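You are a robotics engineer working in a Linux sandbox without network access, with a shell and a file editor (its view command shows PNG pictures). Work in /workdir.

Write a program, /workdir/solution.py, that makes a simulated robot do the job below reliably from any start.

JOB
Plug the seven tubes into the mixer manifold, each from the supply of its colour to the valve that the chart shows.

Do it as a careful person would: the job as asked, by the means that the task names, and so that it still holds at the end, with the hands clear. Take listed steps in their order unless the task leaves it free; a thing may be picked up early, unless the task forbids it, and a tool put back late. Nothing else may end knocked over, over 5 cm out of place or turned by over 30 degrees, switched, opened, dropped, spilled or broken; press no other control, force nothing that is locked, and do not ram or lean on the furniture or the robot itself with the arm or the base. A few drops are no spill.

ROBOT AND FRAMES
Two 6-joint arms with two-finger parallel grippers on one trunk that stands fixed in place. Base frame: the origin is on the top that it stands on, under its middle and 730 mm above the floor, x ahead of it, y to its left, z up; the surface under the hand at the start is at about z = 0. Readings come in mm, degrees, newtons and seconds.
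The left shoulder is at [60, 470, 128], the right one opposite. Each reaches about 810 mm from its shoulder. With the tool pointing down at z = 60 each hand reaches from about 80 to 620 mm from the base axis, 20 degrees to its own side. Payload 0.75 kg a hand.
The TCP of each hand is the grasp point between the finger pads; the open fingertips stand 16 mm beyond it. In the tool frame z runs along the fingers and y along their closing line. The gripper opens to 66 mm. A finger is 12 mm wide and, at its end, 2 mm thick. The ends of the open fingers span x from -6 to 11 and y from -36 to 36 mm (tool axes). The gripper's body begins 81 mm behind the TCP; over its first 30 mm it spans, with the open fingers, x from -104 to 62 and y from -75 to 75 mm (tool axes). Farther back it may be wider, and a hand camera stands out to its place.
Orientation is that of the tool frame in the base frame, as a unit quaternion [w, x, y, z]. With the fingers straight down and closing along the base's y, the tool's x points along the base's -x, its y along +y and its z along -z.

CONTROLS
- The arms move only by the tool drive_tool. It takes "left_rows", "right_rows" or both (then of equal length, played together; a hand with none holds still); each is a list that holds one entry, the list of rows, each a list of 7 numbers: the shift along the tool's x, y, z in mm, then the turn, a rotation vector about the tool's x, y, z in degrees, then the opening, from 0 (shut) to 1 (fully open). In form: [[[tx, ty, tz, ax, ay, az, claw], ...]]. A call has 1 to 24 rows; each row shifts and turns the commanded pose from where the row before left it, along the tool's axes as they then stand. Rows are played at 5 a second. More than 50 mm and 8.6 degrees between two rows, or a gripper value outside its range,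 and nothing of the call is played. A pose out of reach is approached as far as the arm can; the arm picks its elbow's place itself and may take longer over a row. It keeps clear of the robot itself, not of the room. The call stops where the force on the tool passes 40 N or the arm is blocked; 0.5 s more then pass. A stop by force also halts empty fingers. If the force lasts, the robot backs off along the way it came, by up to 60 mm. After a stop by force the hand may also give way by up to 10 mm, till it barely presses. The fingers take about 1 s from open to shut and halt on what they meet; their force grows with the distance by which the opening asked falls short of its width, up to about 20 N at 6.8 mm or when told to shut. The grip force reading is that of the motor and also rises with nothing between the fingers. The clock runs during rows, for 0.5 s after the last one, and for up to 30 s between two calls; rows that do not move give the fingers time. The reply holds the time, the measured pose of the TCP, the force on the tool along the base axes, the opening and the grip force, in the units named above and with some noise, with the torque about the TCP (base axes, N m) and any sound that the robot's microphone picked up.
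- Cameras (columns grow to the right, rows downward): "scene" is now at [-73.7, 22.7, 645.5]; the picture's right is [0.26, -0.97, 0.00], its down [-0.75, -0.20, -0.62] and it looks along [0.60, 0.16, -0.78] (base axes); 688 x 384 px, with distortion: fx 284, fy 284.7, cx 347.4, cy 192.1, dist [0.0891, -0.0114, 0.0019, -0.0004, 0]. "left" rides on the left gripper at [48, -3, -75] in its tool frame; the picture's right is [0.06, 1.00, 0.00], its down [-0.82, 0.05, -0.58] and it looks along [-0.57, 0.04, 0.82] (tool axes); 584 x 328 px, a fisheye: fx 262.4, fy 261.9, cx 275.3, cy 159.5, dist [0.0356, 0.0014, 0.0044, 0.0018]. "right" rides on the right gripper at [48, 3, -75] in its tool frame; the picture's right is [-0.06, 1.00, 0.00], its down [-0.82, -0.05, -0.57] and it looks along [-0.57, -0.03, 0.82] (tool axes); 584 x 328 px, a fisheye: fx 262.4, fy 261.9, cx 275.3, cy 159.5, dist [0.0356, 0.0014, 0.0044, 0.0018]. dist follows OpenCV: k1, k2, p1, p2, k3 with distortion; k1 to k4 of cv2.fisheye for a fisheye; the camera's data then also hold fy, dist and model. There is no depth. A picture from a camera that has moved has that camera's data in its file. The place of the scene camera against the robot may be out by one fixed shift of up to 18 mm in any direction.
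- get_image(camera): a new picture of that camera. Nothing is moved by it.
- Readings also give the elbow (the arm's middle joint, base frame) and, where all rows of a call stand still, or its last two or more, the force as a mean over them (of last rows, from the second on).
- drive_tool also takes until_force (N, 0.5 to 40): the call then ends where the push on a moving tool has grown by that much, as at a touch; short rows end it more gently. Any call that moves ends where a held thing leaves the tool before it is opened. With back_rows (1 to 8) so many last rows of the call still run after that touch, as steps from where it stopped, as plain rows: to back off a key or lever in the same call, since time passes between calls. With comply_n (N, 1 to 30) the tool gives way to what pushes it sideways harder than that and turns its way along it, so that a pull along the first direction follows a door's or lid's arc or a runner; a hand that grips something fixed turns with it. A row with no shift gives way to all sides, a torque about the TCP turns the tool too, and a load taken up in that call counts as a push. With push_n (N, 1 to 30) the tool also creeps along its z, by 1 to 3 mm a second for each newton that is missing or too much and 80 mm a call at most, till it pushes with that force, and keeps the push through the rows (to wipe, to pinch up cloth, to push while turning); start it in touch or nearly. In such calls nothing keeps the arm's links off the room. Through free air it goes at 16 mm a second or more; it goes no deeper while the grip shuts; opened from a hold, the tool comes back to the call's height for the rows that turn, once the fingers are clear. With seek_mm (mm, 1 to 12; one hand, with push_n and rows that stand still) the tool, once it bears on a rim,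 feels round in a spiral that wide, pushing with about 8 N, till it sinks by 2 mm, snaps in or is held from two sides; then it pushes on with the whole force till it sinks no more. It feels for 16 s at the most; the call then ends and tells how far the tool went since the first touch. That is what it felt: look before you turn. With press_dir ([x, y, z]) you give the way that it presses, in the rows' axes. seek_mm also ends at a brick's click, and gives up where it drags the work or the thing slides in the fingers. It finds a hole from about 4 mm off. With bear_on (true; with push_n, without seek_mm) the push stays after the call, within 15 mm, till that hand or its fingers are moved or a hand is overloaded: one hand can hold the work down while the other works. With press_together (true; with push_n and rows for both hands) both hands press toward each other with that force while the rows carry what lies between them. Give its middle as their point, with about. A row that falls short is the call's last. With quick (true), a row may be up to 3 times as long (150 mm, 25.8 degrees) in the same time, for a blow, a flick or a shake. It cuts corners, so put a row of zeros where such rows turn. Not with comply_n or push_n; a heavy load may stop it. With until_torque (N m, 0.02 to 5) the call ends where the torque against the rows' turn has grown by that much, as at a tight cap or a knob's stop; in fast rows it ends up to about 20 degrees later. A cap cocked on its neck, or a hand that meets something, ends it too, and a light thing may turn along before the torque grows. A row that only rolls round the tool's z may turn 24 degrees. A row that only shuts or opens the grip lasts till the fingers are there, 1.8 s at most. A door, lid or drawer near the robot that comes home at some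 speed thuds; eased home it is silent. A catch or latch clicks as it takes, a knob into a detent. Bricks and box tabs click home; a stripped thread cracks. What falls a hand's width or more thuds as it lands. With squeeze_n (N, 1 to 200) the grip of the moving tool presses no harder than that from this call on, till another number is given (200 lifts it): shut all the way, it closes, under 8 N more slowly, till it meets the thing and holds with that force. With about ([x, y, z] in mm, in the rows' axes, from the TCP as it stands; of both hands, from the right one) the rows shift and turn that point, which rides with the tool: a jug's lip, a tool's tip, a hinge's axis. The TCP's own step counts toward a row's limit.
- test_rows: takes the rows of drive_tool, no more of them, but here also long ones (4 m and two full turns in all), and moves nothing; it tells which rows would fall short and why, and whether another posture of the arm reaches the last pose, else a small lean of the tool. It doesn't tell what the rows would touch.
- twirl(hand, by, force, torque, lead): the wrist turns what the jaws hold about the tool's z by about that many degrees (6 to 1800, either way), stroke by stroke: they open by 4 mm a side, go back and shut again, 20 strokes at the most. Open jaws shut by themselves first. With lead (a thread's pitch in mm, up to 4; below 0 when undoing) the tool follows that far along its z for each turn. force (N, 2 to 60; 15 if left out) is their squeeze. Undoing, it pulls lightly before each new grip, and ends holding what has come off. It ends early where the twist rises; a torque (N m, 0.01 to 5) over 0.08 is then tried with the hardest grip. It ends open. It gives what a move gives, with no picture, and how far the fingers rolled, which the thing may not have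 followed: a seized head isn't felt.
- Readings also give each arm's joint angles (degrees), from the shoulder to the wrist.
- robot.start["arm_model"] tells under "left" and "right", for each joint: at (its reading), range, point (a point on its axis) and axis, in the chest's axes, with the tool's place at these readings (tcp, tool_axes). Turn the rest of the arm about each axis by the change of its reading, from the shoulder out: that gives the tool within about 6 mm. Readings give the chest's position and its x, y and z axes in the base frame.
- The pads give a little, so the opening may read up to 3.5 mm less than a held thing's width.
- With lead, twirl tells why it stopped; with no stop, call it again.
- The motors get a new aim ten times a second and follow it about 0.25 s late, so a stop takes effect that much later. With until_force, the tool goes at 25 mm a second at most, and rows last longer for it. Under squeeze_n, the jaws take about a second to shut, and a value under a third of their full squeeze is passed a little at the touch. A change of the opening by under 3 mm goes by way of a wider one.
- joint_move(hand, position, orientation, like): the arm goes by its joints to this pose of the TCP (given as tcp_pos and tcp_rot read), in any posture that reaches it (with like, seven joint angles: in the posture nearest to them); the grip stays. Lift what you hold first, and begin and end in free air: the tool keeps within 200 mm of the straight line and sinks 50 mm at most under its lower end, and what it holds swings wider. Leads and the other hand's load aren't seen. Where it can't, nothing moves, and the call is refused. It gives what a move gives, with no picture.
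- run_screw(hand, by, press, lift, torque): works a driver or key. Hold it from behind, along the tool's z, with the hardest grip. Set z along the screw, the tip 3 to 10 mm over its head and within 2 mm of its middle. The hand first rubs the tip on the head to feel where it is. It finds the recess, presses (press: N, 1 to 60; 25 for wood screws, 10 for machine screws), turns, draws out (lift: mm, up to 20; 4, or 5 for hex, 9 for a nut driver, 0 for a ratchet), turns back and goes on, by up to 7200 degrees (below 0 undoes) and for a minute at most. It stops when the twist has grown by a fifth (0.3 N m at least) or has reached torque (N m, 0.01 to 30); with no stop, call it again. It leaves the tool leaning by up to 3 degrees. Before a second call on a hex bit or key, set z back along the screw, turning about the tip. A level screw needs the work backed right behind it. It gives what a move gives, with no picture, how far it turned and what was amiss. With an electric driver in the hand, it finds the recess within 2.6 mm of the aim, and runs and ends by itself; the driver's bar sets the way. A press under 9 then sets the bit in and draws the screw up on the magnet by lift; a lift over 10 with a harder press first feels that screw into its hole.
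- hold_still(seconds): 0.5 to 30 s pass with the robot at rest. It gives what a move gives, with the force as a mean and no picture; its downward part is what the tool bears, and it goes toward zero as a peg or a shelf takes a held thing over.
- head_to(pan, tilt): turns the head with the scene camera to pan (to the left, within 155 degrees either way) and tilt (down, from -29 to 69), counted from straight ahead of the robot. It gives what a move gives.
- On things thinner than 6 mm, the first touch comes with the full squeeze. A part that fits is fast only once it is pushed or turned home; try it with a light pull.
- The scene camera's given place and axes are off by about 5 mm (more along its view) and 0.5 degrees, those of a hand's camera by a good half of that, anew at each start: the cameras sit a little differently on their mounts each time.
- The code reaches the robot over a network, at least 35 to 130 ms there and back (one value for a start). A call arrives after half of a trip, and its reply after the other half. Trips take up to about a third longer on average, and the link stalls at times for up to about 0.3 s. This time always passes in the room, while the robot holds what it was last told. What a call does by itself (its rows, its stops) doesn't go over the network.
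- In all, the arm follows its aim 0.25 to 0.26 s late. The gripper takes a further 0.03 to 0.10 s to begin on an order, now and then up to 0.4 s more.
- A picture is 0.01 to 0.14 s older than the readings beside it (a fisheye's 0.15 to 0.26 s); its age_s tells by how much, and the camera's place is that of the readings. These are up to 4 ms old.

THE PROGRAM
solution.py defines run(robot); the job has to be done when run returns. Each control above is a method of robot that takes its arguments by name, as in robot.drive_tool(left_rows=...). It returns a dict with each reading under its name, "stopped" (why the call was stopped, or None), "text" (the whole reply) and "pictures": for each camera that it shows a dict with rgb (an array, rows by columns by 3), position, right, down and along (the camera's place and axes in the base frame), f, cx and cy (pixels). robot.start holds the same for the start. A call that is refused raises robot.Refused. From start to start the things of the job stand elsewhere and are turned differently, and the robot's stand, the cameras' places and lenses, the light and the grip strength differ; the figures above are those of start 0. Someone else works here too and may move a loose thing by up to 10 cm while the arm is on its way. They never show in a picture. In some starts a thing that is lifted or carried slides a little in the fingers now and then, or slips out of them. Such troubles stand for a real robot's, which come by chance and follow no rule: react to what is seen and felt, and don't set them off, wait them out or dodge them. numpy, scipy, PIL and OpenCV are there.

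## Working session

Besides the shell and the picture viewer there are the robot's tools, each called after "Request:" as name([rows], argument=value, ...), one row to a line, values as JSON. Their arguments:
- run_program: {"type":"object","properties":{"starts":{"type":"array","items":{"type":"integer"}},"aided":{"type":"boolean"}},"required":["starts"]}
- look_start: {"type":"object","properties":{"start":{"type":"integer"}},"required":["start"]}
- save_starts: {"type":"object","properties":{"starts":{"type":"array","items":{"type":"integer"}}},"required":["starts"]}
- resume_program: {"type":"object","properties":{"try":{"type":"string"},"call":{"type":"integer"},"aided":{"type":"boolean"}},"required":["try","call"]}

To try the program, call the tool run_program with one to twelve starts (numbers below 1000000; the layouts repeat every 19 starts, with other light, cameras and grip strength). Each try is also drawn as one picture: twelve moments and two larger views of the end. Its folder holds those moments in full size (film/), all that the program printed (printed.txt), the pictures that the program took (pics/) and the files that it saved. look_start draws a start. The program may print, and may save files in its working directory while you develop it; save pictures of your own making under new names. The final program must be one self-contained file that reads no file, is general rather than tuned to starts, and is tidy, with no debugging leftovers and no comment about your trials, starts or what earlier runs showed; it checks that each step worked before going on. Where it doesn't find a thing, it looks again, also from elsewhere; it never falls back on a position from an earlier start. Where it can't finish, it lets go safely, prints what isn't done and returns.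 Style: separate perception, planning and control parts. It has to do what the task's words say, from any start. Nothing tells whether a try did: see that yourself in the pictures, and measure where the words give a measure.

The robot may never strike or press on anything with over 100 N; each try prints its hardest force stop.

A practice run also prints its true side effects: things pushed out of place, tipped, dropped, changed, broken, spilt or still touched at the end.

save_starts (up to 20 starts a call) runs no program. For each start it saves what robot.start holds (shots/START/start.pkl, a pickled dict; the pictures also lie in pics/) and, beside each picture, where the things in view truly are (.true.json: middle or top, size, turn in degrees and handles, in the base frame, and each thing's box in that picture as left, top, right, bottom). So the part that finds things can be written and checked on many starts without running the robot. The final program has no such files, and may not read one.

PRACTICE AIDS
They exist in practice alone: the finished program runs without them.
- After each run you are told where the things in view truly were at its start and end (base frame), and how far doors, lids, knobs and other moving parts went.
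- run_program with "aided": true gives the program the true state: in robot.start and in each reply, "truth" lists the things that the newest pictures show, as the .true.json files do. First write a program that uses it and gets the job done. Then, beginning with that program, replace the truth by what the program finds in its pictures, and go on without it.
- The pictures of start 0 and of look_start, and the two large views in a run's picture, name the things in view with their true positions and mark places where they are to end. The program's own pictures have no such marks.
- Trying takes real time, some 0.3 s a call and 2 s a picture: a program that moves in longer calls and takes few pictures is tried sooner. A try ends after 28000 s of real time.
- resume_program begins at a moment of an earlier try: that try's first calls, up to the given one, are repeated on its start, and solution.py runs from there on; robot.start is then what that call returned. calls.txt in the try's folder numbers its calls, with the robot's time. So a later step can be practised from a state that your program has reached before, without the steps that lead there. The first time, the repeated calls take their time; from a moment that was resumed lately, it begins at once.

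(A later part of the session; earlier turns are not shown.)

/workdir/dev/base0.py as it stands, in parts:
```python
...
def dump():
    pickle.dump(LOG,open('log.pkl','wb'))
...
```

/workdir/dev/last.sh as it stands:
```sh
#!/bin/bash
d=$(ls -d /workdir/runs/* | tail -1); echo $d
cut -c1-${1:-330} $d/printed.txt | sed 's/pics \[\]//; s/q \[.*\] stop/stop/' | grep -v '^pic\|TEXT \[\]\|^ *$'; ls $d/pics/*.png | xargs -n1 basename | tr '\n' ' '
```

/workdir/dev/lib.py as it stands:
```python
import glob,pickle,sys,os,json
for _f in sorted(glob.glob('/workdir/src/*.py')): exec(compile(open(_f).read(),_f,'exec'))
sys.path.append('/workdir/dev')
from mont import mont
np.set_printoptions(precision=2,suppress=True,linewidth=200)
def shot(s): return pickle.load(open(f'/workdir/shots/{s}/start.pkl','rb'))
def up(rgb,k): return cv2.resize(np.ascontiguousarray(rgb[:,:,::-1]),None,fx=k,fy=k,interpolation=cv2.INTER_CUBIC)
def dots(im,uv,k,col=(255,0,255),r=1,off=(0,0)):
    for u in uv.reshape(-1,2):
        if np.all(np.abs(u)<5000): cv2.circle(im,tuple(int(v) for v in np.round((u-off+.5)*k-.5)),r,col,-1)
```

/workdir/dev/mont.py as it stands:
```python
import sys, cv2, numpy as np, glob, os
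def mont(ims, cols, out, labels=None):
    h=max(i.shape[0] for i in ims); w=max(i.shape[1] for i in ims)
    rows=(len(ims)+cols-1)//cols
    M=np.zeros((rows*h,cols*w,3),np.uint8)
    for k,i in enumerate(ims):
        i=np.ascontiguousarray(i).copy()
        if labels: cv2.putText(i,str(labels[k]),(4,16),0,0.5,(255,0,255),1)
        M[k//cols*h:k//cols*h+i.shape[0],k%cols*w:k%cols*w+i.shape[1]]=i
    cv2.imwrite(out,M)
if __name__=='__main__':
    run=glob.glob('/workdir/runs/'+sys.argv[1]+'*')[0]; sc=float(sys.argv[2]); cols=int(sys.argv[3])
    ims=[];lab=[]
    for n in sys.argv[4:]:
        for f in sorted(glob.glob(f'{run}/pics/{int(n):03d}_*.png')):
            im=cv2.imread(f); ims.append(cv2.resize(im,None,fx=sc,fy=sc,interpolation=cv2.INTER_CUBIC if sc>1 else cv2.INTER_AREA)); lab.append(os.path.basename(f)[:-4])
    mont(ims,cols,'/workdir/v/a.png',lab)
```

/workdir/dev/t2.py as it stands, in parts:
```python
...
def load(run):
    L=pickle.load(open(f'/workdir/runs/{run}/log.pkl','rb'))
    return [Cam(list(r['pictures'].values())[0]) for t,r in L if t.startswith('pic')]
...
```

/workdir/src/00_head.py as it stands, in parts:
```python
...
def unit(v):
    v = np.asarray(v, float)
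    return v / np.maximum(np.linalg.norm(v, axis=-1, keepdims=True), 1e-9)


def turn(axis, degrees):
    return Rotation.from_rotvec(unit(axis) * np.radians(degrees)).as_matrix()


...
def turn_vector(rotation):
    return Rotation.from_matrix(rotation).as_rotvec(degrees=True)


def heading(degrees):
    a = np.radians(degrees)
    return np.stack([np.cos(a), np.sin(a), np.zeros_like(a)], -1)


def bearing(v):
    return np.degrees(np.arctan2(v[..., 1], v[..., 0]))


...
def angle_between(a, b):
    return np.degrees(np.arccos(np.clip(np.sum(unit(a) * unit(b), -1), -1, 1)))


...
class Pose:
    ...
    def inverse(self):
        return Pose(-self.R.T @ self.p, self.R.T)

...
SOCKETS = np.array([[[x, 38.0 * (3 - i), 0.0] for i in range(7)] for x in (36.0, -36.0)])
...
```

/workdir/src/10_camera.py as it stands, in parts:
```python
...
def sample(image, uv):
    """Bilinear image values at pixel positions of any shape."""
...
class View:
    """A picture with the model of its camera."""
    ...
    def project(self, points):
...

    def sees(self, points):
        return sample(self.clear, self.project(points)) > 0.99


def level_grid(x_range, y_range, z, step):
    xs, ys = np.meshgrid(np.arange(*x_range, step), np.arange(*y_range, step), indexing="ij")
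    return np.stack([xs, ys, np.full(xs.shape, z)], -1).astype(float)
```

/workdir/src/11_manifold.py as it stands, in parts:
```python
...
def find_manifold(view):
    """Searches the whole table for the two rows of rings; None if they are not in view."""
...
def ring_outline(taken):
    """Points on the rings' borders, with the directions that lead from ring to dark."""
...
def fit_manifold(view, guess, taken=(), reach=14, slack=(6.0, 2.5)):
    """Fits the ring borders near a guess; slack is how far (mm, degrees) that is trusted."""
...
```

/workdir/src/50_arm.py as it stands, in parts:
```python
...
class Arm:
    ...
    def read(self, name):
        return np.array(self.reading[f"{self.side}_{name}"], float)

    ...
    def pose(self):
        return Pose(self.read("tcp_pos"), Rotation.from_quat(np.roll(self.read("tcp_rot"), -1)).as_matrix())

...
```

Request:
run_program(starts=[0,1,2,3,5,6,7,8], aided=true)

```text
start 0: the program ran to its end; ended at 41 s after 31 calls; force stops 0; side effects: none; picture: runs/010_start0/film.png
truly, at the start (base frame, mm): brown tube middle [448.0, 405.0, 5.0]; brown plug middle [327.0, 399.0, 7.0], turned 94.0 degrees; brown plug middle [570.0, 409.0, 7.0], turned 91.0 degrees; white tube middle [261.0, -110.0, 5.0]; white plug middle [140.0, -128.0, 7.0], turned 98.0 degrees; white plug middle [382.0, -93.0, 7.0], turned 98.0 degrees; yellow tube middle [481.0, 481.0, 5.0]; yellow plug middle [359.0, 475.0, 7.0], turned 93.0 degrees; yellow plug middle [603.0, 487.0, 7.0], turned 93.0 degrees; green tube middle [349.0, -2.0, 5.0]; green plug middle [227.0, 1.0, 7.0], turned 89.0 degrees; green plug middle [471.0, -5.0, 7.0], turned 89.0 degrees; orange tube middle [366.0, 370.0, 5.0]; orange plug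 middle [244.0, 368.0, 7.0], turned 91.0 degrees; orange plug middle [488.0, 373.0, 7.0], turned 91.0 degrees; blue tube middle [369.0, -52.0, 5.0]
truly, at the end (base frame, mm): brown tube middle [448.0, 405.0, 5.0]; brown plug middle [327.0, 399.0, 7.0], turned 94.0 degrees; brown plug middle [570.0, 409.0, 7.0], turned 91.0 degrees; white tube middle [261.0, -110.0, 5.0]; white plug middle [140.0, -128.0, 7.0], turned 98.0 degrees; white plug middle [382.0, -93.0, 7.0], turned 98.0 degrees; yellow tube middle [481.0, 481.0, 5.0]; yellow plug middle [359.0, 475.0, 7.0], turned 93.0 degrees; yellow plug middle [603.0, 487.0, 7.0], turned 93.0 degrees; green tube middle [349.0, -2.0, 5.0]; green plug middle [227.0, 1.0, 7.0], turned 89.0 degrees; green plug middle [471.0, -5.0, 7.0], turned 89.0 degrees; orange tube middle [366.0, 370.0, 5.0]; orange plug middle [244.0, 368.0, 7.0], turned 91.0 degrees; orange plug middle [488.0, 373.0, 7.0], turned 91.0 degrees; blue tube middle [369.0, -52.0, 5.0]

start 1: the program ran to its end; ended at 43 s after 31 calls; force stops 0; side effects: none; picture: runs/010_start1/film.png
truly, at the start (base frame, mm): brown tube middle [455.0, 437.0, 5.0]; brown plug middle [335.0, 417.0, 7.0], turned 98.0 degrees; brown plug middle [575.0, 462.0, 7.0], turned 102.0 degrees; white tube middle [505.0, -88.0, 5.0]; white plug middle [386.0, -116.0, 7.0], turned 101.0 degrees; white plug middle [621.0, -52.0, 7.0], turned 109.0 degrees; yellow tube middle [294.0, 508.0, 6.0]; yellow plug middle [214.0, 416.0, 7.0], turned 140.0 degrees; yellow plug middle [381.0, 593.0, 7.0], turned 133.0 degrees; green tube middle [324.0, -5.0, 5.0]; green plug middle [209.0, -44.0, 7.0], turned 111.0 degrees; green plug middle [442.0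, 27.0, 7.0], turned 103.0 degrees; orange tube middle [304.0, 340.0, 5.0]; orange plug middle [189.0, 302.0, 7.0], turned 108.0 degrees; orange plug middle [420.0, 379.0, 7.0], turned 108.0 degrees; blue tube middle [409.0, -25.0, 5.0]
truly, at the end (base frame, mm): brown tube middle [455.0, 437.0, 5.0]; brown plug middle [335.0, 417.0, 7.0], turned 98.0 degrees; brown plug middle [575.0, 462.0, 7.0], turned 102.0 degrees; white tube middle [505.0, -88.0, 5.0]; white plug middle [386.0, -116.0, 7.0], turned 101.0 degrees; white plug middle [621.0, -52.0, 7.0], turned 109.0 degrees; yellow tube middle [294.0, 508.0, 6.0]; yellow plug middle [214.0, 416.0, 7.0], turned 140.0 degrees; yellow plug middle [381.0, 593.0, 7.0], turned 133.0 degrees; green tube middle [324.0, -5.0, 5.0]; green plug middle [209.0, -44.0, 7.0], turned 111.0 degrees; green plug middle [442.0, 27.0, 7.0], turned 103.0 degrees; orange tube middle [304.0, 340.0, 5.0]; orange plug middle [189.0, 302.0, 7.0], turned 108.0 degrees; orange plug middle [420.0, 379.0, 7.0], turned 108.0 degrees; blue tube middle [409.0, -25.0, 5.0]

start 2: the program ran to its end; ended at 42 s after 31 calls; force stops 0; side effects: none; picture: runs/010_start2/film.png
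truly, at the start (base frame, mm): brown tube middle [285.0, 392.0, 24.0]; brown plug middle [223.0, 496.0, 8.0], turned -149.0 degrees; brown plug middle [345.0, 287.0, 42.0], turned -151.0 degrees; white tube middle [340.0, -124.0, 5.0]; white plug middle [221.0, -99.0, 7.0], turned 78.0 degrees; white plug middle [460.0, -149.0, 7.0], turned 78.0 degrees; yellow tube middle [305.0, 405.0, 11.0]; yellow plug middle [199.0, 345.0, 8.0], turned -61.0 degrees; yellow plug middle [410.0, 467.0, 7.0], turned -59.0 degrees; green tube middle [389.0, 1.0, 5.0]; green plug middle [267.0, 5.0, 7.0], turned 88.0 degrees; green plug middle [510.0, -3.0, 7.0], turned 88.0 degrees; orange tube middle [367.0, 387.0, 6.0]; orange plug middle [245.0, 392.0, 8.0], turned -4.0 degrees; orange plug middle [489.0, 375.0, 8.0], turned 174.0 degrees; blue tube middle [288.0, -24.0, 5.0]
truly, at the end (base frame, mm): brown tube middle [285.0, 392.0, 24.0]; brown plug middle [223.0, 496.0, 8.0], turned -149.0 degrees; brown plug middle [345.0, 287.0, 42.0], turned -151.0 degrees; white tube middle [340.0, -124.0, 5.0]; white plug middle [221.0, -99.0, 7.0], turned 78.0 degrees; white plug middle [460.0, -149.0, 7.0], turned 78.0 degrees; yellow tube middle [305.0, 405.0, 11.0]; yellow plug middle [199.0, 345.0, 8.0], turned -61.0 degrees; yellow plug middle [410.0, 467.0, 7.0], turned -59.0 degrees; green tube middle [389.0, 1.0, 5.0]; green plug middle [267.0, 5.0, 7.0], turned 88.0 degrees; green plug middle [510.0, -3.0, 7.0], turned 88.0 degrees; orange tube middle [367.0, 387.0, 6.0]; orange plug middle [245.0, 392.0, 8.0], turned -4.0 degrees; orange plug middle [489.0, 375.0, 8.0], turned 174.0 degrees; blue tube middle [288.0, -24.0, 5.0]

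start 3: the program ran to its end; ended at 45 s after 33 calls; force stops 0; side effects: none; picture: runs/010_start3/film.png
truly, at the start (base frame, mm): brown tube middle [302.0, 408.0, 5.0]; brown plug middle [181.0, 394.0, 7.0], turned 97.0 degrees; brown plug middle [424.0, 422.0, 7.0], turned 97.0 degrees; white tube middle [412.0, -128.0, 5.0]; white plug middle [297.0, -168.0, 7.0], turned 109.0 degrees; white plug middle [527.0, -87.0, 7.0], turned 109.0 degrees; yellow tube middle [307.0, 505.0, 5.0]; yellow plug middle [186.0, 494.0, 7.0], turned 95.0 degrees; yellow plug middle [428.0, 519.0, 7.0], turned 97.0 degrees; green tube middle [279.0, 23.0, 5.0]; green plug middle [160.0, 47.0, 7.0], turned 78.0 degrees; green plug middle [399.0, -2.0, 7.0], turned 78.0 degrees; orange tube middle [366.0, 357.0, 5.0]; orange plug middle [246.0, 335.0, 7.0], turned 100.0 degrees; orange plug middle [486.0, 379.0, 7.0], turned 100.0 degrees; blue tube middle [351.0, -54.0, 5.0]
truly, at the end (base frame, mm): brown tube middle [302.0, 408.0, 5.0]; brown plug middle [181.0, 394.0, 7.0], turned 97.0 degrees; brown plug middle [424.0, 422.0, 7.0], turned 97.0 degrees; white tube middle [412.0, -128.0, 5.0]; white plug middle [297.0, -168.0, 7.0], turned 109.0 degrees; white plug middle [527.0, -87.0, 7.0], turned 109.0 degrees; yellow tube middle [307.0, 505.0, 5.0]; yellow plug middle [186.0, 494.0, 7.0], turned 95.0 degrees; yellow plug middle [428.0, 519.0, 7.0], turned 97.0 degrees; green tube middle [279.0, 23.0, 5.0]; green plug middle [160.0, 47.0, 7.0], turned 78.0 degrees; green plug middle [399.0, -2.0, 7.0], turned 78.0 degrees; orange tube middle [366.0, 357.0, 5.0]; orange plug middle [246.0, 335.0, 7.0], turned 100.0 degrees; orange plug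 middle [486.0, 379.0, 7.0], turned 100.0 degrees; blue tube middle [351.0, -54.0, 5.0]

start 5: the program ran to its end; ended at 45 s after 33 calls; force stops 0; side effects: none; picture: runs/010_start5/film.png
truly, at the start (base frame, mm): brown tube middle [194.0, 357.0, 6.0]; brown plug middle [82.0, 309.0, 7.0], turned 115.0 degrees; brown plug middle [310.0, 397.0, 7.0], turned 109.0 degrees; white tube middle [284.0, -105.0, 5.0]; white plug middle [162.0, -110.0, 7.0], turned 92.0 degrees; white plug middle [406.0, -101.0, 7.0], turned 92.0 degrees; yellow tube middle [322.0, 554.0, 5.0]; yellow plug middle [201.0, 569.0, 7.0], turned 83.0 degrees; yellow plug middle [443.0, 539.0, 7.0], turned 83.0 degrees; green tube middle [238.0, 20.0, 5.0]; green plug middle [116.0, 35.0, 7.0], turned 83.0 degrees; green plug middle [359.0, 6.0, 7.0], turned 83.0 degrees; orange tube middle [206.0, 354.0, 9.0]; orange plug middle [84.0, 346.0, 8.0], turned 95.0 degrees; orange plug middle [328.0, 357.0, 8.0], turned 90.0 degrees; blue tube middle [281.0, -41.0, 5.0]
truly, at the end (base frame, mm): brown tube middle [194.0, 357.0, 6.0]; brown plug middle [82.0, 309.0, 7.0], turned 115.0 degrees; white tube middle [284.0, -105.0, 5.0]; white plug middle [162.0, -110.0, 7.0], turned 92.0 degrees; white plug middle [406.0, -101.0, 7.0], turned 92.0 degrees; yellow tube middle [322.0, 554.0, 5.0]; green tube middle [238.0, 20.0, 5.0]; green plug middle [116.0, 35.0, 7.0], turned 83.0 degrees; green plug middle [359.0, 6.0, 7.0], turned 83.0 degrees; orange tube middle [206.0, 354.0, 9.0]; orange plug middle [84.0, 346.0, 8.0], turned 95.0 degrees; blue tube middle [281.0, -41.0, 5.0]; blue plug middle [160.0, -21.0, 7.0], turned 81.0 degrees; blue plug middle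 [401.0, -61.0, 7.0], turned 81.0 degrees; red tube middle [406.0, 456.0, 5.0]; red plug middle [285.0, 437.0, 7.0], turned 99.0 degrees

start 6: the program ran to its end; ended at 40 s after 31 calls; force stops 0; side effects: none; picture: runs/010_start6/film.png
truly, at the start (base frame, mm): brown tube middle [385.0, 415.0, 5.0]; brown plug middle [263.0, 415.0, 7.0], turned 90.0 degrees; brown plug middle [507.0, 415.0, 7.0], turned 90.0 degrees; white tube middle [422.0, -111.0, 5.0]; white plug middle [301.0, -96.0, 7.0], turned 83.0 degrees; white plug middle [543.0, -127.0, 7.0], turned 83.0 degrees; yellow tube middle [307.0, 477.0, 5.0]; yellow plug middle [191.0, 438.0, 7.0], turned 108.0 degrees; yellow plug middle [423.0, 514.0, 7.0], turned 108.0 degrees; green tube middle [358.0, -5.0, 5.0]; green plug middle [236.0, -7.0, 7.0], turned 91.0 degrees; green plug middle [480.0, -3.0, 7.0], turned 91.0 degrees; orange tube middle [388.0, 354.0, 5.0]; orange plug middle [266.0, 348.0, 7.0], turned 92.0 degrees; orange plug middle [510.0, 359.0, 7.0], turned 92.0 degrees; blue tube middle [463.0, -74.0, 5.0]
truly, at the end (base frame, mm): brown tube middle [385.0, 415.0, 5.0]; brown plug middle [263.0, 415.0, 7.0], turned 90.0 degrees; brown plug middle [507.0, 415.0, 7.0], turned 90.0 degrees; white tube middle [422.0, -111.0, 5.0]; white plug middle [301.0, -96.0, 7.0], turned 83.0 degrees; white plug middle [543.0, -127.0, 7.0], turned 83.0 degrees; yellow tube middle [307.0, 477.0, 5.0]; yellow plug middle [191.0, 438.0, 7.0], turned 108.0 degrees; yellow plug middle [423.0, 514.0, 7.0], turned 108.0 degrees; green tube middle [358.0, -5.0, 5.0]; green plug middle [236.0, -7.0, 7.0], turned 91.0 degrees; green plug middle [480.0, -3.0, 7.0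], turned 91.0 degrees; orange tube middle [388.0, 354.0, 5.0]; orange plug middle [266.0, 348.0, 7.0], turned 92.0 degrees; orange plug middle [510.0, 359.0, 7.0], turned 92.0 degrees; blue tube middle [463.0, -74.0, 5.0]

start 7: the program ran to its end; ended at 43 s after 31 calls; force stops 0; side effects: none; picture: runs/010_start7/film.png
truly, at the start (base frame, mm): brown tube middle [308.0, 441.0, 11.0]; brown plug middle [200.0, 497.0, 11.0], turned 25.0 degrees; brown plug middle [419.0, 391.0, 9.0], turned 50.0 degrees; white tube middle [358.0, -98.0, 5.0]; white plug middle [236.0, -103.0, 7.0], turned 93.0 degrees; white plug middle [480.0, -92.0, 7.0], turned 93.0 degrees; yellow tube middle [313.0, 441.0, 6.0]; yellow plug middle [205.0, 384.0, 7.0], turned 119.0 degrees; yellow plug middle [420.0, 498.0, 7.0], turned 117.0 degrees; green tube middle [303.0, 39.0, 5.0]; green plug middle [193.0, 92.0, 7.0], turned 61.0 degrees; green plug middle [418.0, -2.0, 7.0], turned 74.0 degrees; orange tube middle [450.0, 389.0, 5.0]; orange plug middle [330.0, 367.0, 7.0], turned 99.0 degrees; orange plug middle [569.0, 414.0, 7.0], turned 102.0 degrees; blue tube middle [460.0, -73.0, 5.0]
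truly, at the end (base frame, mm): brown tube middle [308.0, 441.0, 11.0]; brown plug middle [200.0, 497.0, 11.0], turned 25.0 degrees; brown plug middle [419.0, 391.0, 9.0], turned 50.0 degrees; white tube middle [358.0, -98.0, 5.0]; white plug middle [236.0, -103.0, 7.0], turned 93.0 degrees; white plug middle [480.0, -92.0, 7.0], turned 93.0 degrees; yellow tube middle [313.0, 441.0, 6.0]; yellow plug middle [205.0, 384.0, 7.0], turned 119.0 degrees; yellow plug middle [420.0, 498.0, 7.0], turned 117.0 degrees; green tube middle [303.0, 39.0, 5.0]; green plug middle [193.0, 92.0, 7.0], turned 61.0 degrees; green plug middle [418.0, -2.0, 7.0], turned 74.0 degrees; orange tube middle [450.0, 389.0, 5.0]; orange plug middle [330.0, 367.0, 7.0], turned 99.0 degrees; orange plug middle [569.0, 414.0, 7.0], turned 102.0 degrees; blue tube middle [460.0, -73.0, 5.0]

start 8: the program ran to its end; ended at 46 s after 33 calls; force stops 0; side effects: none; picture: runs/010_start8/film.png
truly, at the start (base frame, mm): brown tube middle [220.0, 338.0, 6.0]; brown plug middle [109.0, 288.0, 7.0], turned 114.0 degrees; brown plug middle [331.0, 388.0, 8.0], turned 115.0 degrees; white tube middle [267.0, -118.0, 6.0]; white plug middle [160.0, -176.0, 7.0], turned 118.0 degrees; white plug middle [374.0, -58.0, 8.0], turned 120.0 degrees; yellow tube middle [409.0, 530.0, 5.0]; yellow plug middle [287.0, 522.0, 7.0], turned 94.0 degrees; yellow plug middle [531.0, 538.0, 7.0], turned 94.0 degrees; green tube middle [329.0, 115.0, 6.0]; green plug middle [207.0, 115.0, 21.0], turned 89.0 degrees; green plug middle [453.0, 115.0, 18.0], turned 94.0 degrees; orange tube middle [315.0, 374.0, 5.0]; orange plug middle [193.0, 379.0, 7.0], turned 88.0 degrees; orange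 plug middle [437.0, 369.0, 7.0], turned 88.0 degrees; blue tube middle [331.0, -79.0, 5.0]
truly, at the end (base frame, mm): brown tube middle [220.0, 338.0, 6.0]; brown plug middle [109.0, 288.0, 7.0], turned 114.0 degrees; white tube middle [267.0, -118.0, 6.0]; white plug middle [160.0, -176.0, 7.0], turned 118.0 degrees; white plug middle [374.0, -58.0, 8.0], turned 120.0 degrees; yellow tube middle [409.0, 530.0, 5.0]; yellow plug middle [287.0, 522.0, 7.0], turned 94.0 degrees; yellow plug middle [531.0, 538.0, 7.0], turned 94.0 degrees; green tube middle [329.0, 115.0, 6.0]; green plug middle [207.0, 115.0, 21.0], turned 89.0 degrees; green plug middle [453.0, 115.0, 18.0], turned 94.0 degrees; orange tube middle [315.0, 374.0, 5.0]; orange plug middle [193.0, 379.0, 7.0], turned 88.0 degrees; blue tube middle [331.0, -79.0, 5.0]; blue plug middle [221.0, -25.0, 7.0], turned 62.0 degrees; blue plug middle [443.0, -125.0, 7.0], turned 70.0 degrees
```

```bash
cd /workdir; dev/last.sh; ls runs
```

```text
/workdir/runs/010_start8
[]
[339.38285603 199.47041929  36.30211042]
top [ 51.  -1. 101.  -0.  81.  51.] 45
top [ 39.  -1. 118.  -0.  63.  39.] 53
top [47. 25. 83. 15. 86. 44.] 40
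top [ 37.   1. 107.  -0.  72. -53.] 54
top [  42.   11.   95.   -0.   75. -118.] 51
front [ 57. -13. 148. -65.  38. -72.] 28
front [ 74.  17. 109. -53.  54. -74.] 44
front [ 68.  -7. 123. -48.  56. -87.] 46
top [44.  7. 96. -0. 77. -1.] 49
top [ 50.  16.  87.  -0.  77. 130.] 45
side [  7.   6. 125.  53.  57.  63.] 47
side [ 29.  13. 115.  57.  44.  79.] 34
side [ 23.   2. 112.  47.  56.  89.] 46
tubes [  5. -18. 124.  -0.  74.   5.] 52
tubes [ 61.  48.  31.  19. 109.  66.] 5
37.96922755241394 45.5
000_left.png 000_right.png 000_scene.png 003_scene.png 005_left.png 007_left.png 010_left.png 013_left.png 015_left.png 018_left.png 020_left.png 022_left.png 025_left.png 027_left.png 030_left.png 032_left.png 034_left.png 037_left.png 039_left.png 002_start1
003_start0
004_start0
005_start0
006_start0
007_start0
008_start0
009_start0
010_start0
010_start1
010_start2
010_start3
010_start5
010_start6
010_start7
010_start8
```

```bash
cd /workdir; python3 dev/mont.py 010_start7 0.85 4 $(seq 1 40)
```

```text
(no output)
```

View /workdir/v/a.png

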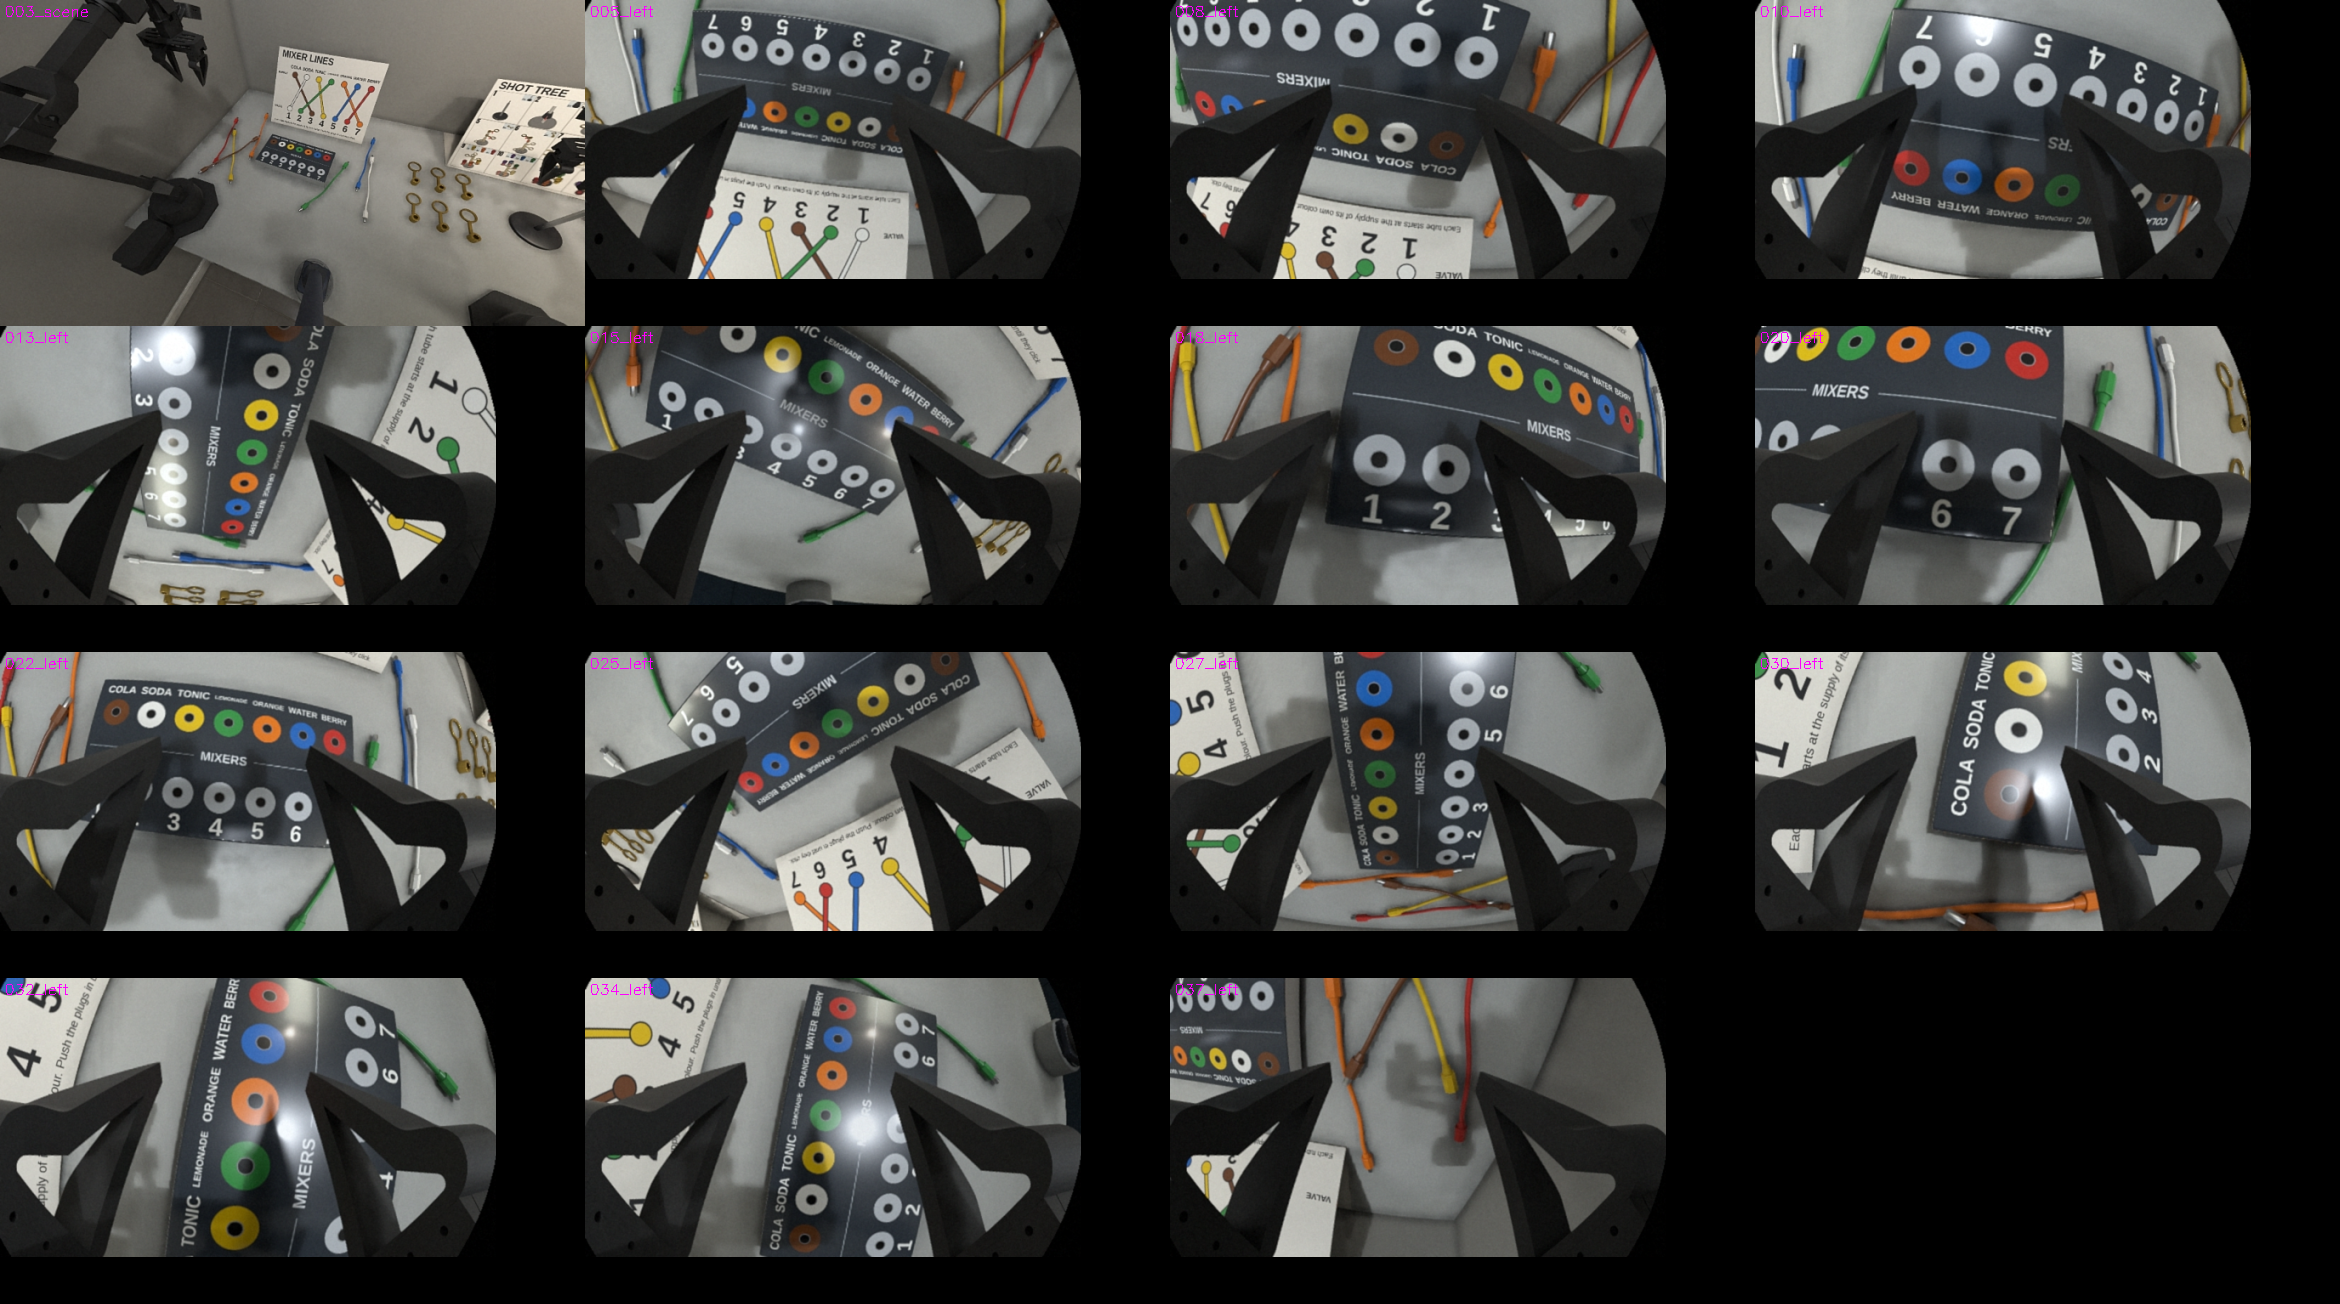

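```bash
cd /workdir; python3 - <<'E'
exec(open('dev/lib.py').read())
a=np.percentile([cv2.imread(f) for f in sorted(glob.glob('runs/010_start0/pics/*left.png'))],80,axis=0).astype(np.uint8)
b=cv2.imread('runs/009_start0/pics/011_left.png'); c=cv2.imread('runs/009_start0/pics/009_left.png');d=cv2.imread('runs/009_start0/pics/092_left.png')
ims=[]
for im in(a,c,b,d):
    im=(255*(im/255.)**0.7).astype(np.uint8)
    im=cv2.resize(im,None,fx=1.75,fy=1.75,interpolation=cv2.INTER_CUBIC)
    for x in range(0,584,50):
        for y in range(0,328,50): cv2.circle(im,(int(x*1.75),int(y*1.75)),2,(0,0,255),-1)
    ims.append(im)
mont(ims,2,'v/a.png')
L=pickle.load(open('runs/009_start0/log.pkl','rb'))
print([(t,d.get('left_width')) for t,d in L[:9]])
E
```

```text
[('jgo', 30.0), ('', 30.0), ('pic left ', None), ('', 30.0), ('', 30.0), ('pic left ', None), ('', 13.7), ('pic left ', None), ('', 13.7)]
```

View /workdir/v/a.png

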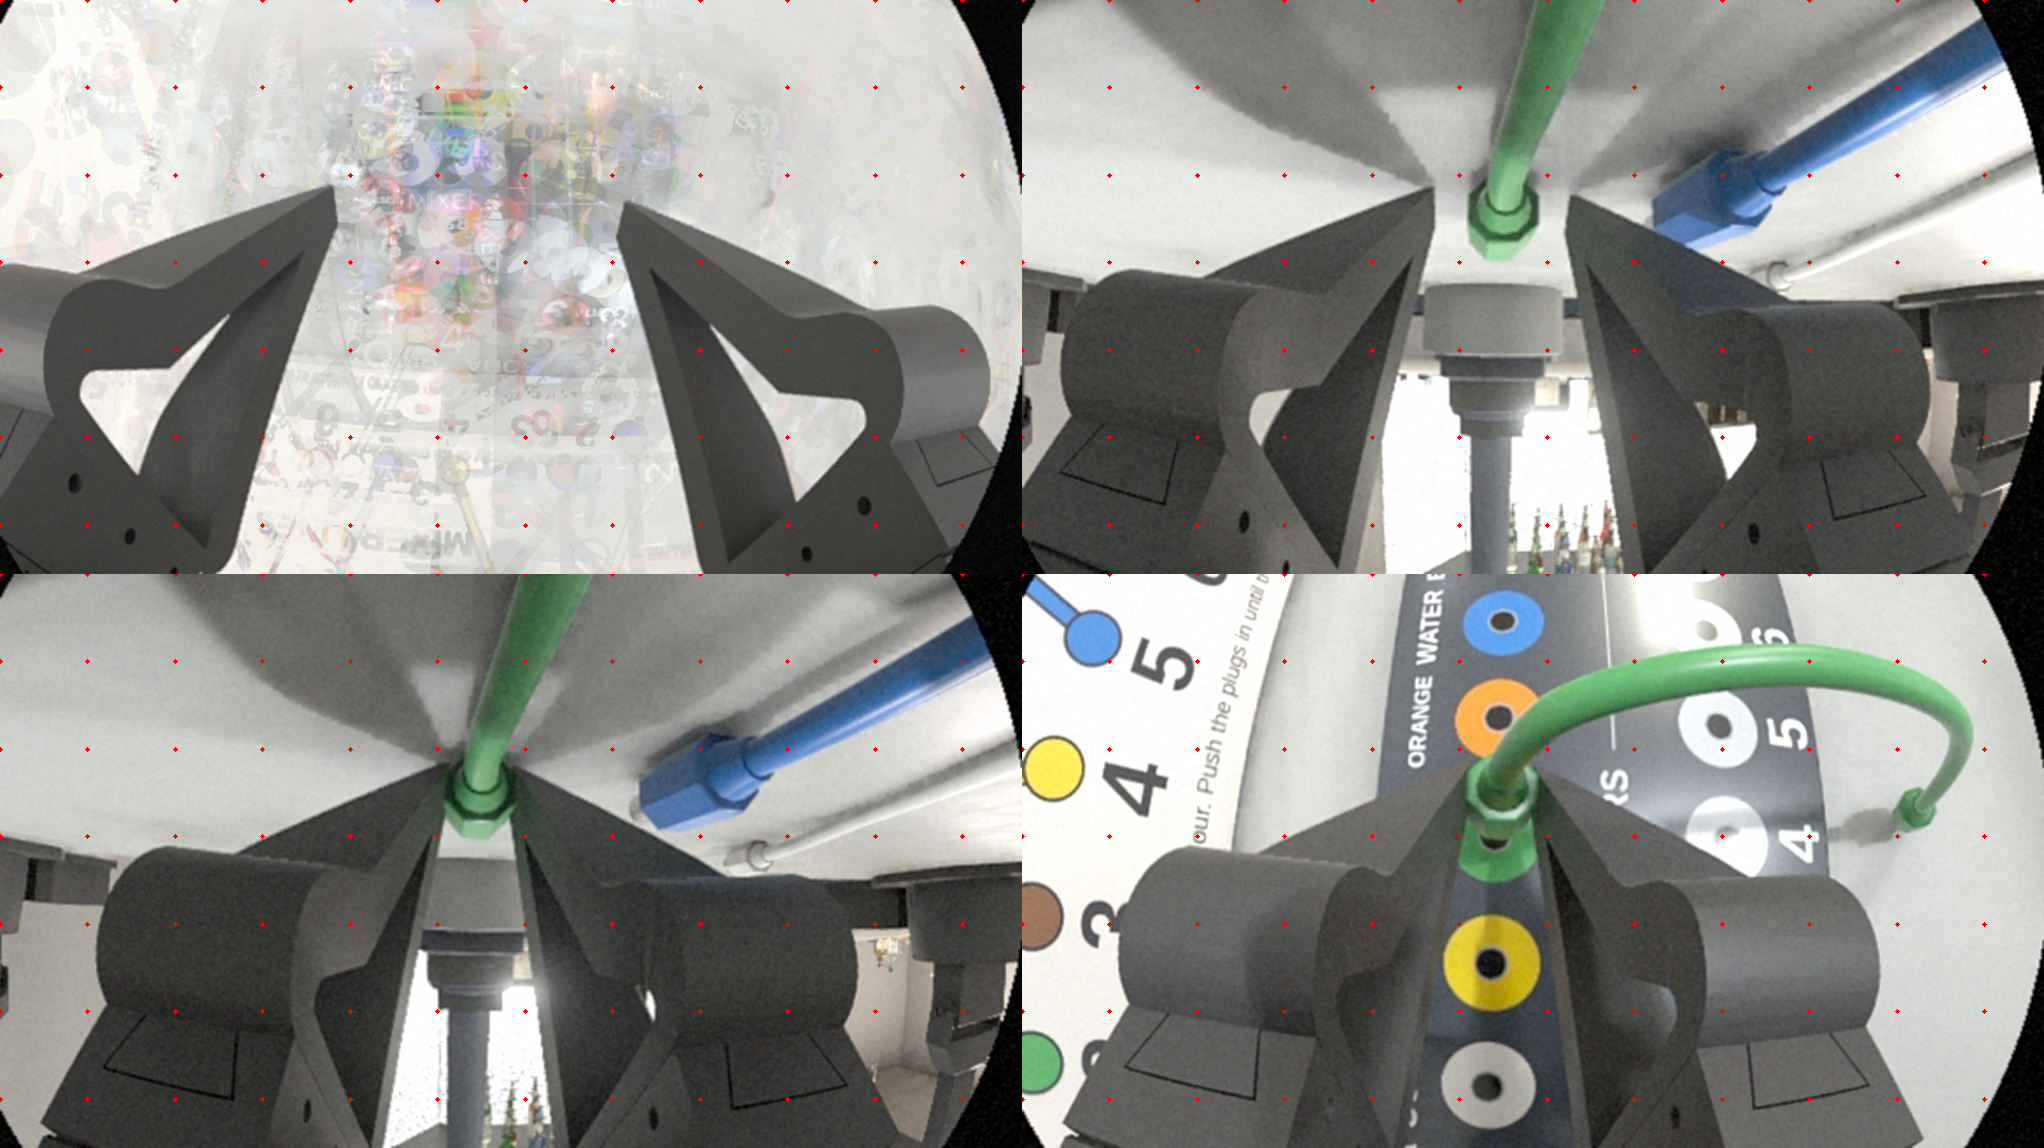

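```bash
cd /workdir; cat >> dev/lib.py <<'E'
def rays(v,uv):
    uv=np.asarray(uv,float).reshape(-1,1,2); K=np.array([[v.focal[0],0,v.centre[0]],[0,v.focal[1],v.centre[1]],[0,0,1]])
    n=(cv2.fisheye.undistortPoints(uv,K,v.dist[:4]) if v.fisheye else cv2.undistortPoints(uv,K,v.dist)).reshape(-1,2)
    return unit(np.c_[n,np.ones(len(n))])@v.pose.R.T
def tcp(r,side='left'): return Pose(np.array(r[side+'_tcp_pos'],float),Rotation.from_quat(np.roll(r[side+'_tcp_rot'],-1)).as_matrix())
E
python3 - <<'E'
exec(open('dev/lib.py').read())
s=shot(0); v=View(s['pictures']['left']); print({k:x for k,x in s['pictures']['left'].items() if k!='rgb'}, s['left_tcp_rot'])
v.pose=tcp(s).inverse()*v.pose; print(v.pose)
def P(u): return np.array(u)/1.75-0.2
def tri(obs):
    f=lambda x: np.concatenate([v.project([x[0],sg*(w/2+x[1]),x[2]])-P(u) for u,sg,w in obs])
    r=least_squares(f,[0,5,-10]); print(r.x,r.fun)
tri([((332,186),-1,66),((627,203),1,66),((1434-1022,187),-1,30),((1571-1022,196),1,30)])
tri([((337,222),-1,66),((618,237),1,66),((1435-1022,224),-1,30),((1566-1022,231),1,30)])
tri([((304,251),-1,66),((651,268),1,66),((1414-1022,254),-1,30),((1588-1022,265),1,30)])
tri([((207,548),-1,66),((728,562),1,66),((1338-1022,569),-1,30)])
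tri([((165,288),-1,66),((792,318),1,66),((1305-1022,295),-1,30),((1700-1022,316),1,30)])
tri([((1072-1022,414),-1,30),((1918-1022,442),1,30),((978,427),1,66),((110,1002-574),-1,13.7),((843,1023-574),1,13.7)])
def on(u,ax,val):
    d=rays(v,P(u))[0]; return v.pose.p+d*(val-v.pose.p[ax])/d[ax]
print('inner far',on((232,560),1,-33),on((280,390),1,-33),on((703,573),1,33),on((660,400),1,33))
print('inner near',on((207,548),1,-33),on((728,562),1,33))
for x in(6,11,15): print('outer',x,on((80,274),0,x),on((868,312),0,x),on((238,851-574),0,x),on((725,875-574),0,x))
for x in(15,20): print('bump',x,on((160,847-574),0,x),on((97,960-574),0,x),on((790,875-574),0,x),on((857,980-574),0,x),on((935,305),0,x),on((990,380),0,x))
E
```

```text
{'position': array([281.7, 374.6, 414.1]), 'right': array([-0.06,  1.  ,  0.01]), 'down': array([0.82, 0.05, 0.57]), 'along': array([ 0.56,  0.04, -0.82]), 'f': 262.4, 'cx': 275.3, 'cy': 159.5, 'fy': 261.9, 'dist': array([0.04, 0.  , 0.  , 0.  ]), 'model': 'fisheye', 'age_s': 0.241} [-0.006, 0.001, 1.0, 0.003]
Pose(p=array([ 47.29,  -2.75, -74.26]), R=array([[ 0.06, -0.82, -0.57],
       [ 1.  ,  0.05,  0.03],
       [ 0.  , -0.57,  0.82]]))
[ 5.74  0.41 18.81] [ 1.93 -0.    1.06 -0.4   1.07  0.72  2.02 -0.  ]
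[-3.94  0.51 19.74] [ 1.66 -0.17  0.91 -0.23  0.85  0.31  1.61  0.35]
[-0.95  2.36  1.47] [ 1.54 -0.    0.81  0.45  0.77  0.46  1.53 -0.66]
[-21.03   7.93 -52.47] [ 0.49 -0.23  0.46  0.64 -0.03 -0.34]
[ 13.77   9.72 -32.1 ] [ 1.16  0.01  0.09  0.09  1.79  0.67  2.88 -0.49]
[ 16.23  27.45 -55.98] [ 1.37 -0.88 -0.09  0.56  0.05 -1.    0.13 -0.47  1.4   1.78]
inner far [-14.36 -33.   -55.61] [-10.35 -33.   -27.06] [-16.04  33.   -54.94] [-12.94  33.   -23.44]
inner near [ -6.68 -33.   -57.13] [ -8.74  33.   -56.21]
outer 6 [  6.   -75.19 -20.13] [  6.    75.77 -19.89] [  6.   -40.07 -18.14] [  6.    40.88 -18.13]
outer 11 [ 11.   -66.42 -26.69] [ 11.    66.26 -26.47] [ 11.   -35.55 -24.93] [ 11.    35.6  -24.92]
outer 15 [ 15.   -59.4  -31.93] [ 15.    58.65 -31.74] [ 15.   -31.93 -30.37] [ 15.    31.37 -30.36]
bump 15 [ 15.   -44.51 -30.49] [ 15.   -40.55 -50.8 ] [ 15.    43.15 -29.72] [ 15.    41.75 -49.48] [ 15.    81.08 -29.09] [ 15.    76.12 -47.99]
bump 20 [ 20.   -38.05 -37.27] [ 20.   -34.7  -54.43] [ 20.    36.04 -36.62] [ 20.    34.86 -53.32] [ 20.    68.1  -36.09] [ 20.    63.91 -52.05]
```

```bash
cd /workdir; python3 - <<'E'
import re
s=open('src/10_camera.py').read()
s=s.replace('''    def sees(self, points):''','''    def hide_fingers(self, tool, width):
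        corners = np.array(FINGER_OUTLINE + FINGER_OUTLINE[:1]) + width / 2 * Y
        outline = np.concatenate([np.linspace(a, b, 8) for a, b in zip(corners, corners[1:])])
        for side in (1, -1):
            polygon = [np.round(self.project(tool(outline * [1, side, 1]))).astype(np.int32)]
            cv2.fillPoly(self.clear, polygon, 0)
            cv2.polylines(self.clear, polygon, True, 0, 7)
        rows, columns = np.indices(self.clear.shape)
        self.clear[np.hypot(columns - self.centre[0], rows - self.centre[1]) > 1.15 * self.focal[0]] = 0

    def sees(self, points):''')
open('src/10_camera.py','w').write(s)
E
cat >> src/00_head.py <<'E'

# A finger as its camera sees it, in the tool frame, with y counted from the pad.
FINGER_OUTLINE = [(6, 0, 17), (16, 24, -32), (23, 27, -41), (23, 60, -72), (-15, 0, -72), (-11.5, 0, -25),
                  (-5, 0, 17)]
E
cat > dev/t5.py <<'E'
exec(open('/workdir/dev/lib.py').read())
REF=np.array([[110,70,45],[220,220,215],[215,185,40],[60,150,70],[225,120,30],[45,95,185],[200,45,45]],float)
out={}
for s in (0,1,2,3,5,6,7,8):
    L=pickle.load(open(f'runs/010_start{s}/log.pkl','rb'))
    M=find_manifold(View(L[0][2]['pictures']['scene'])); M=Pose(np.array([*M.p[:2],32]),turn(Z,bearing(M.R[:,0])))
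    ims=[];rec=[]
    for tag,r,p in L[1:]:
        if tag=='tubes': continue
        v=View(p['pictures']['left']); v.hide_fingers(tcp(r),66)
        best=None
        sh=level_grid((-45,46),(-45,46),0,3).reshape(-1,3)
        spots=SOCKETS[:,:,None]+9.5*heading(np.arange(0,360,45)); gaps=SOCKETS[:,:,None]+17*heading(np.arange(0,360,45))
        cand=[]
        for dz in(-10,0,10):
          for yaw in(-4,0,4):
            G=M*Pose(dz*Z,turn(Z,yaw))
            a=v.project(G(spots+sh[:,None,None,None])); b=v.project(G(gaps+sh[:,None,None,None]))
            A=sample(v.rgb,a).astype(float); B=sample(v.rgb,b).astype(float); w=sample(v.clear,a)*sample(v.clear,b)
            ref=np.stack([REF,np.full((7,3),180.)])[:,:,None]
            sc=(np.clip(np.log((A.max(-1)+10)/(B.max(-1)+10)),-.3,.6)*np.exp(-(angle_between(A+5,ref)/14)**2)*w).sum((1,2,3))
            cand.append((sc.max(),G*Pose(sh[sc.argmax()],np.eye(3))))
        G=max(cand,key=lambda c:c[0])[1]
        F=fit_manifold(v,G,reach=3,slack=(20,6))
        if F is not None: F=fit_manifold(v,F,reach=0,slack=(20,6))
        im=up(v.rgb,1); im[v.clear<1]//=2
        if F is not None:
            dots(im,v.project(F(ring_outline(())[0])),1,r=0); rec.append((tag,tcp(r),v.pose,F))
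            if s in(0,7): print(s,tag,F.p-M.p,turn_vector(F.R@M.R.T),'tcp err',(M*F.inverse())(tcp(r).p)-tcp(r).p)
        ims.append(im)
    out[s]=(M,rec); mont(ims,4,f'v/c{s}.png'); print(s,len(rec))
pickle.dump(out,open('dev/cal.pkl','wb'))
E
python3 dev/t5.py
```

```text
0 top [11.58  7.95 -3.44] [ 1.22 -0.03 -0.01] tcp err [-11.49  -4.72   3.56]
0 top [10.56  5.43 -4.55] [ 1.13  0.26 -0.33] tcp err [-11.24  -4.34   3.1 ]
0 top [ 9.92  5.71 -1.36] [ 1.53  0.03 -0.26] tcp err [-9.63 -4.29  3.24]
0 top [ 6.92  5.51 -4.29] [ 1.38  0.62 -0.46] tcp err [-8.4  -3.24  2.93]
0 top [ 6.01  7.53 -2.95] [ 1.6   0.36 -0.07] tcp err [-6.66 -4.63  3.15]
0 front [11.95  5.61 -3.17] [ 0.77 -0.65 -0.09] tcp err [-11.64  -5.13   2.41]
0 front [10.16  5.6  -0.32] [ 0.65 -0.82  0.04] tcp err [-9.65 -5.11  2.15]
0 front [11.35  8.08 -2.98] [ 0.85 -0.9   0.25] tcp err [-9.54 -6.13  3.84]
0 top [ 8.51  5.19 -2.96] [ 1.23  0.45 -0.04] tcp err [-9.48 -2.57  2.96]
0 top [ 9.87  9.34 -1.53] [ 1.38 -0.23 -0.03] tcp err [-9.43 -6.92  3.17]
0 side [ 3.81  2.03 -4.68] [ 0.26  1.07 -1.06] tcp err [-6.33 -1.26  4.84]
0 side [ 6.18  2.94 -4.37] [ 0.73  0.93 -1.01] tcp err [-6.12 -1.91  5.35]
0 side [ 5.05  4.69 -5.04] [ 0.96  1.03 -0.95] tcp err [-7.02 -2.34  5.6 ]
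0 13
1 13
2 13
3 13
5 13
6 13
7 top [-11.14   2.09  -0.22] [ 3.44  0.05 -3.42] tcp err [10.57  4.01 -0.28]
7 top [-19.28  -0.79  -3.64] [ 3.21  0.77 -3.83] tcp err [13.48  3.69 -0.64]
7 top [-5.1  -2.57  3.99] [ 2.12  0.24 -3.99] tcp err [ 9.36  3.07 -1.7 ]
7 top [-16.37   4.75  -1.7 ] [ 2.76  0.93 -3.69] tcp err [11.03  0.78 -0.89]
7 top [-8.54  4.4   1.37] [ 2.92  1.07 -3.59] tcp err [ 6.59  2.29 -0.96]
7 front [-6.53 -2.26 -3.19] [ 5.1  -1.32 -2.06] tcp err [ 3.64  4.59 -5.48]
7 front [ 3.22 -2.84 13.7 ] [ 4.92 -1.73 -1.81] tcp err [ 0.6   4.17 -4.55]
7 front [-0.77  5.61  5.03] [ 5.17 -1.   -1.51] tcp err [ 2.82  3.64 -4.11]
7 top [-12.16   4.81   0.62] [ 3.12  0.49 -3.42] tcp err [11.2   2.37 -0.45]
7 top [-5.29  1.23  3.62] [ 3.53  0.53 -3.49] tcp err [ 7.82  5.26 -0.09]
7 side [-24.73  -6.42  -0.36] [ 0.66 -0.71 -4.59] tcp err [16.51 11.5  -1.6 ]
7 side [-11.26  -4.71  -0.13] [ 1.48 -0.92 -4.84] tcp err [14.61  9.69  0.2 ]
7 side [-13.2   -1.71  -1.8 ] [ 1.94 -0.91 -4.62] tcp err [14.5   9.25  0.86]
7 13
8 13
```

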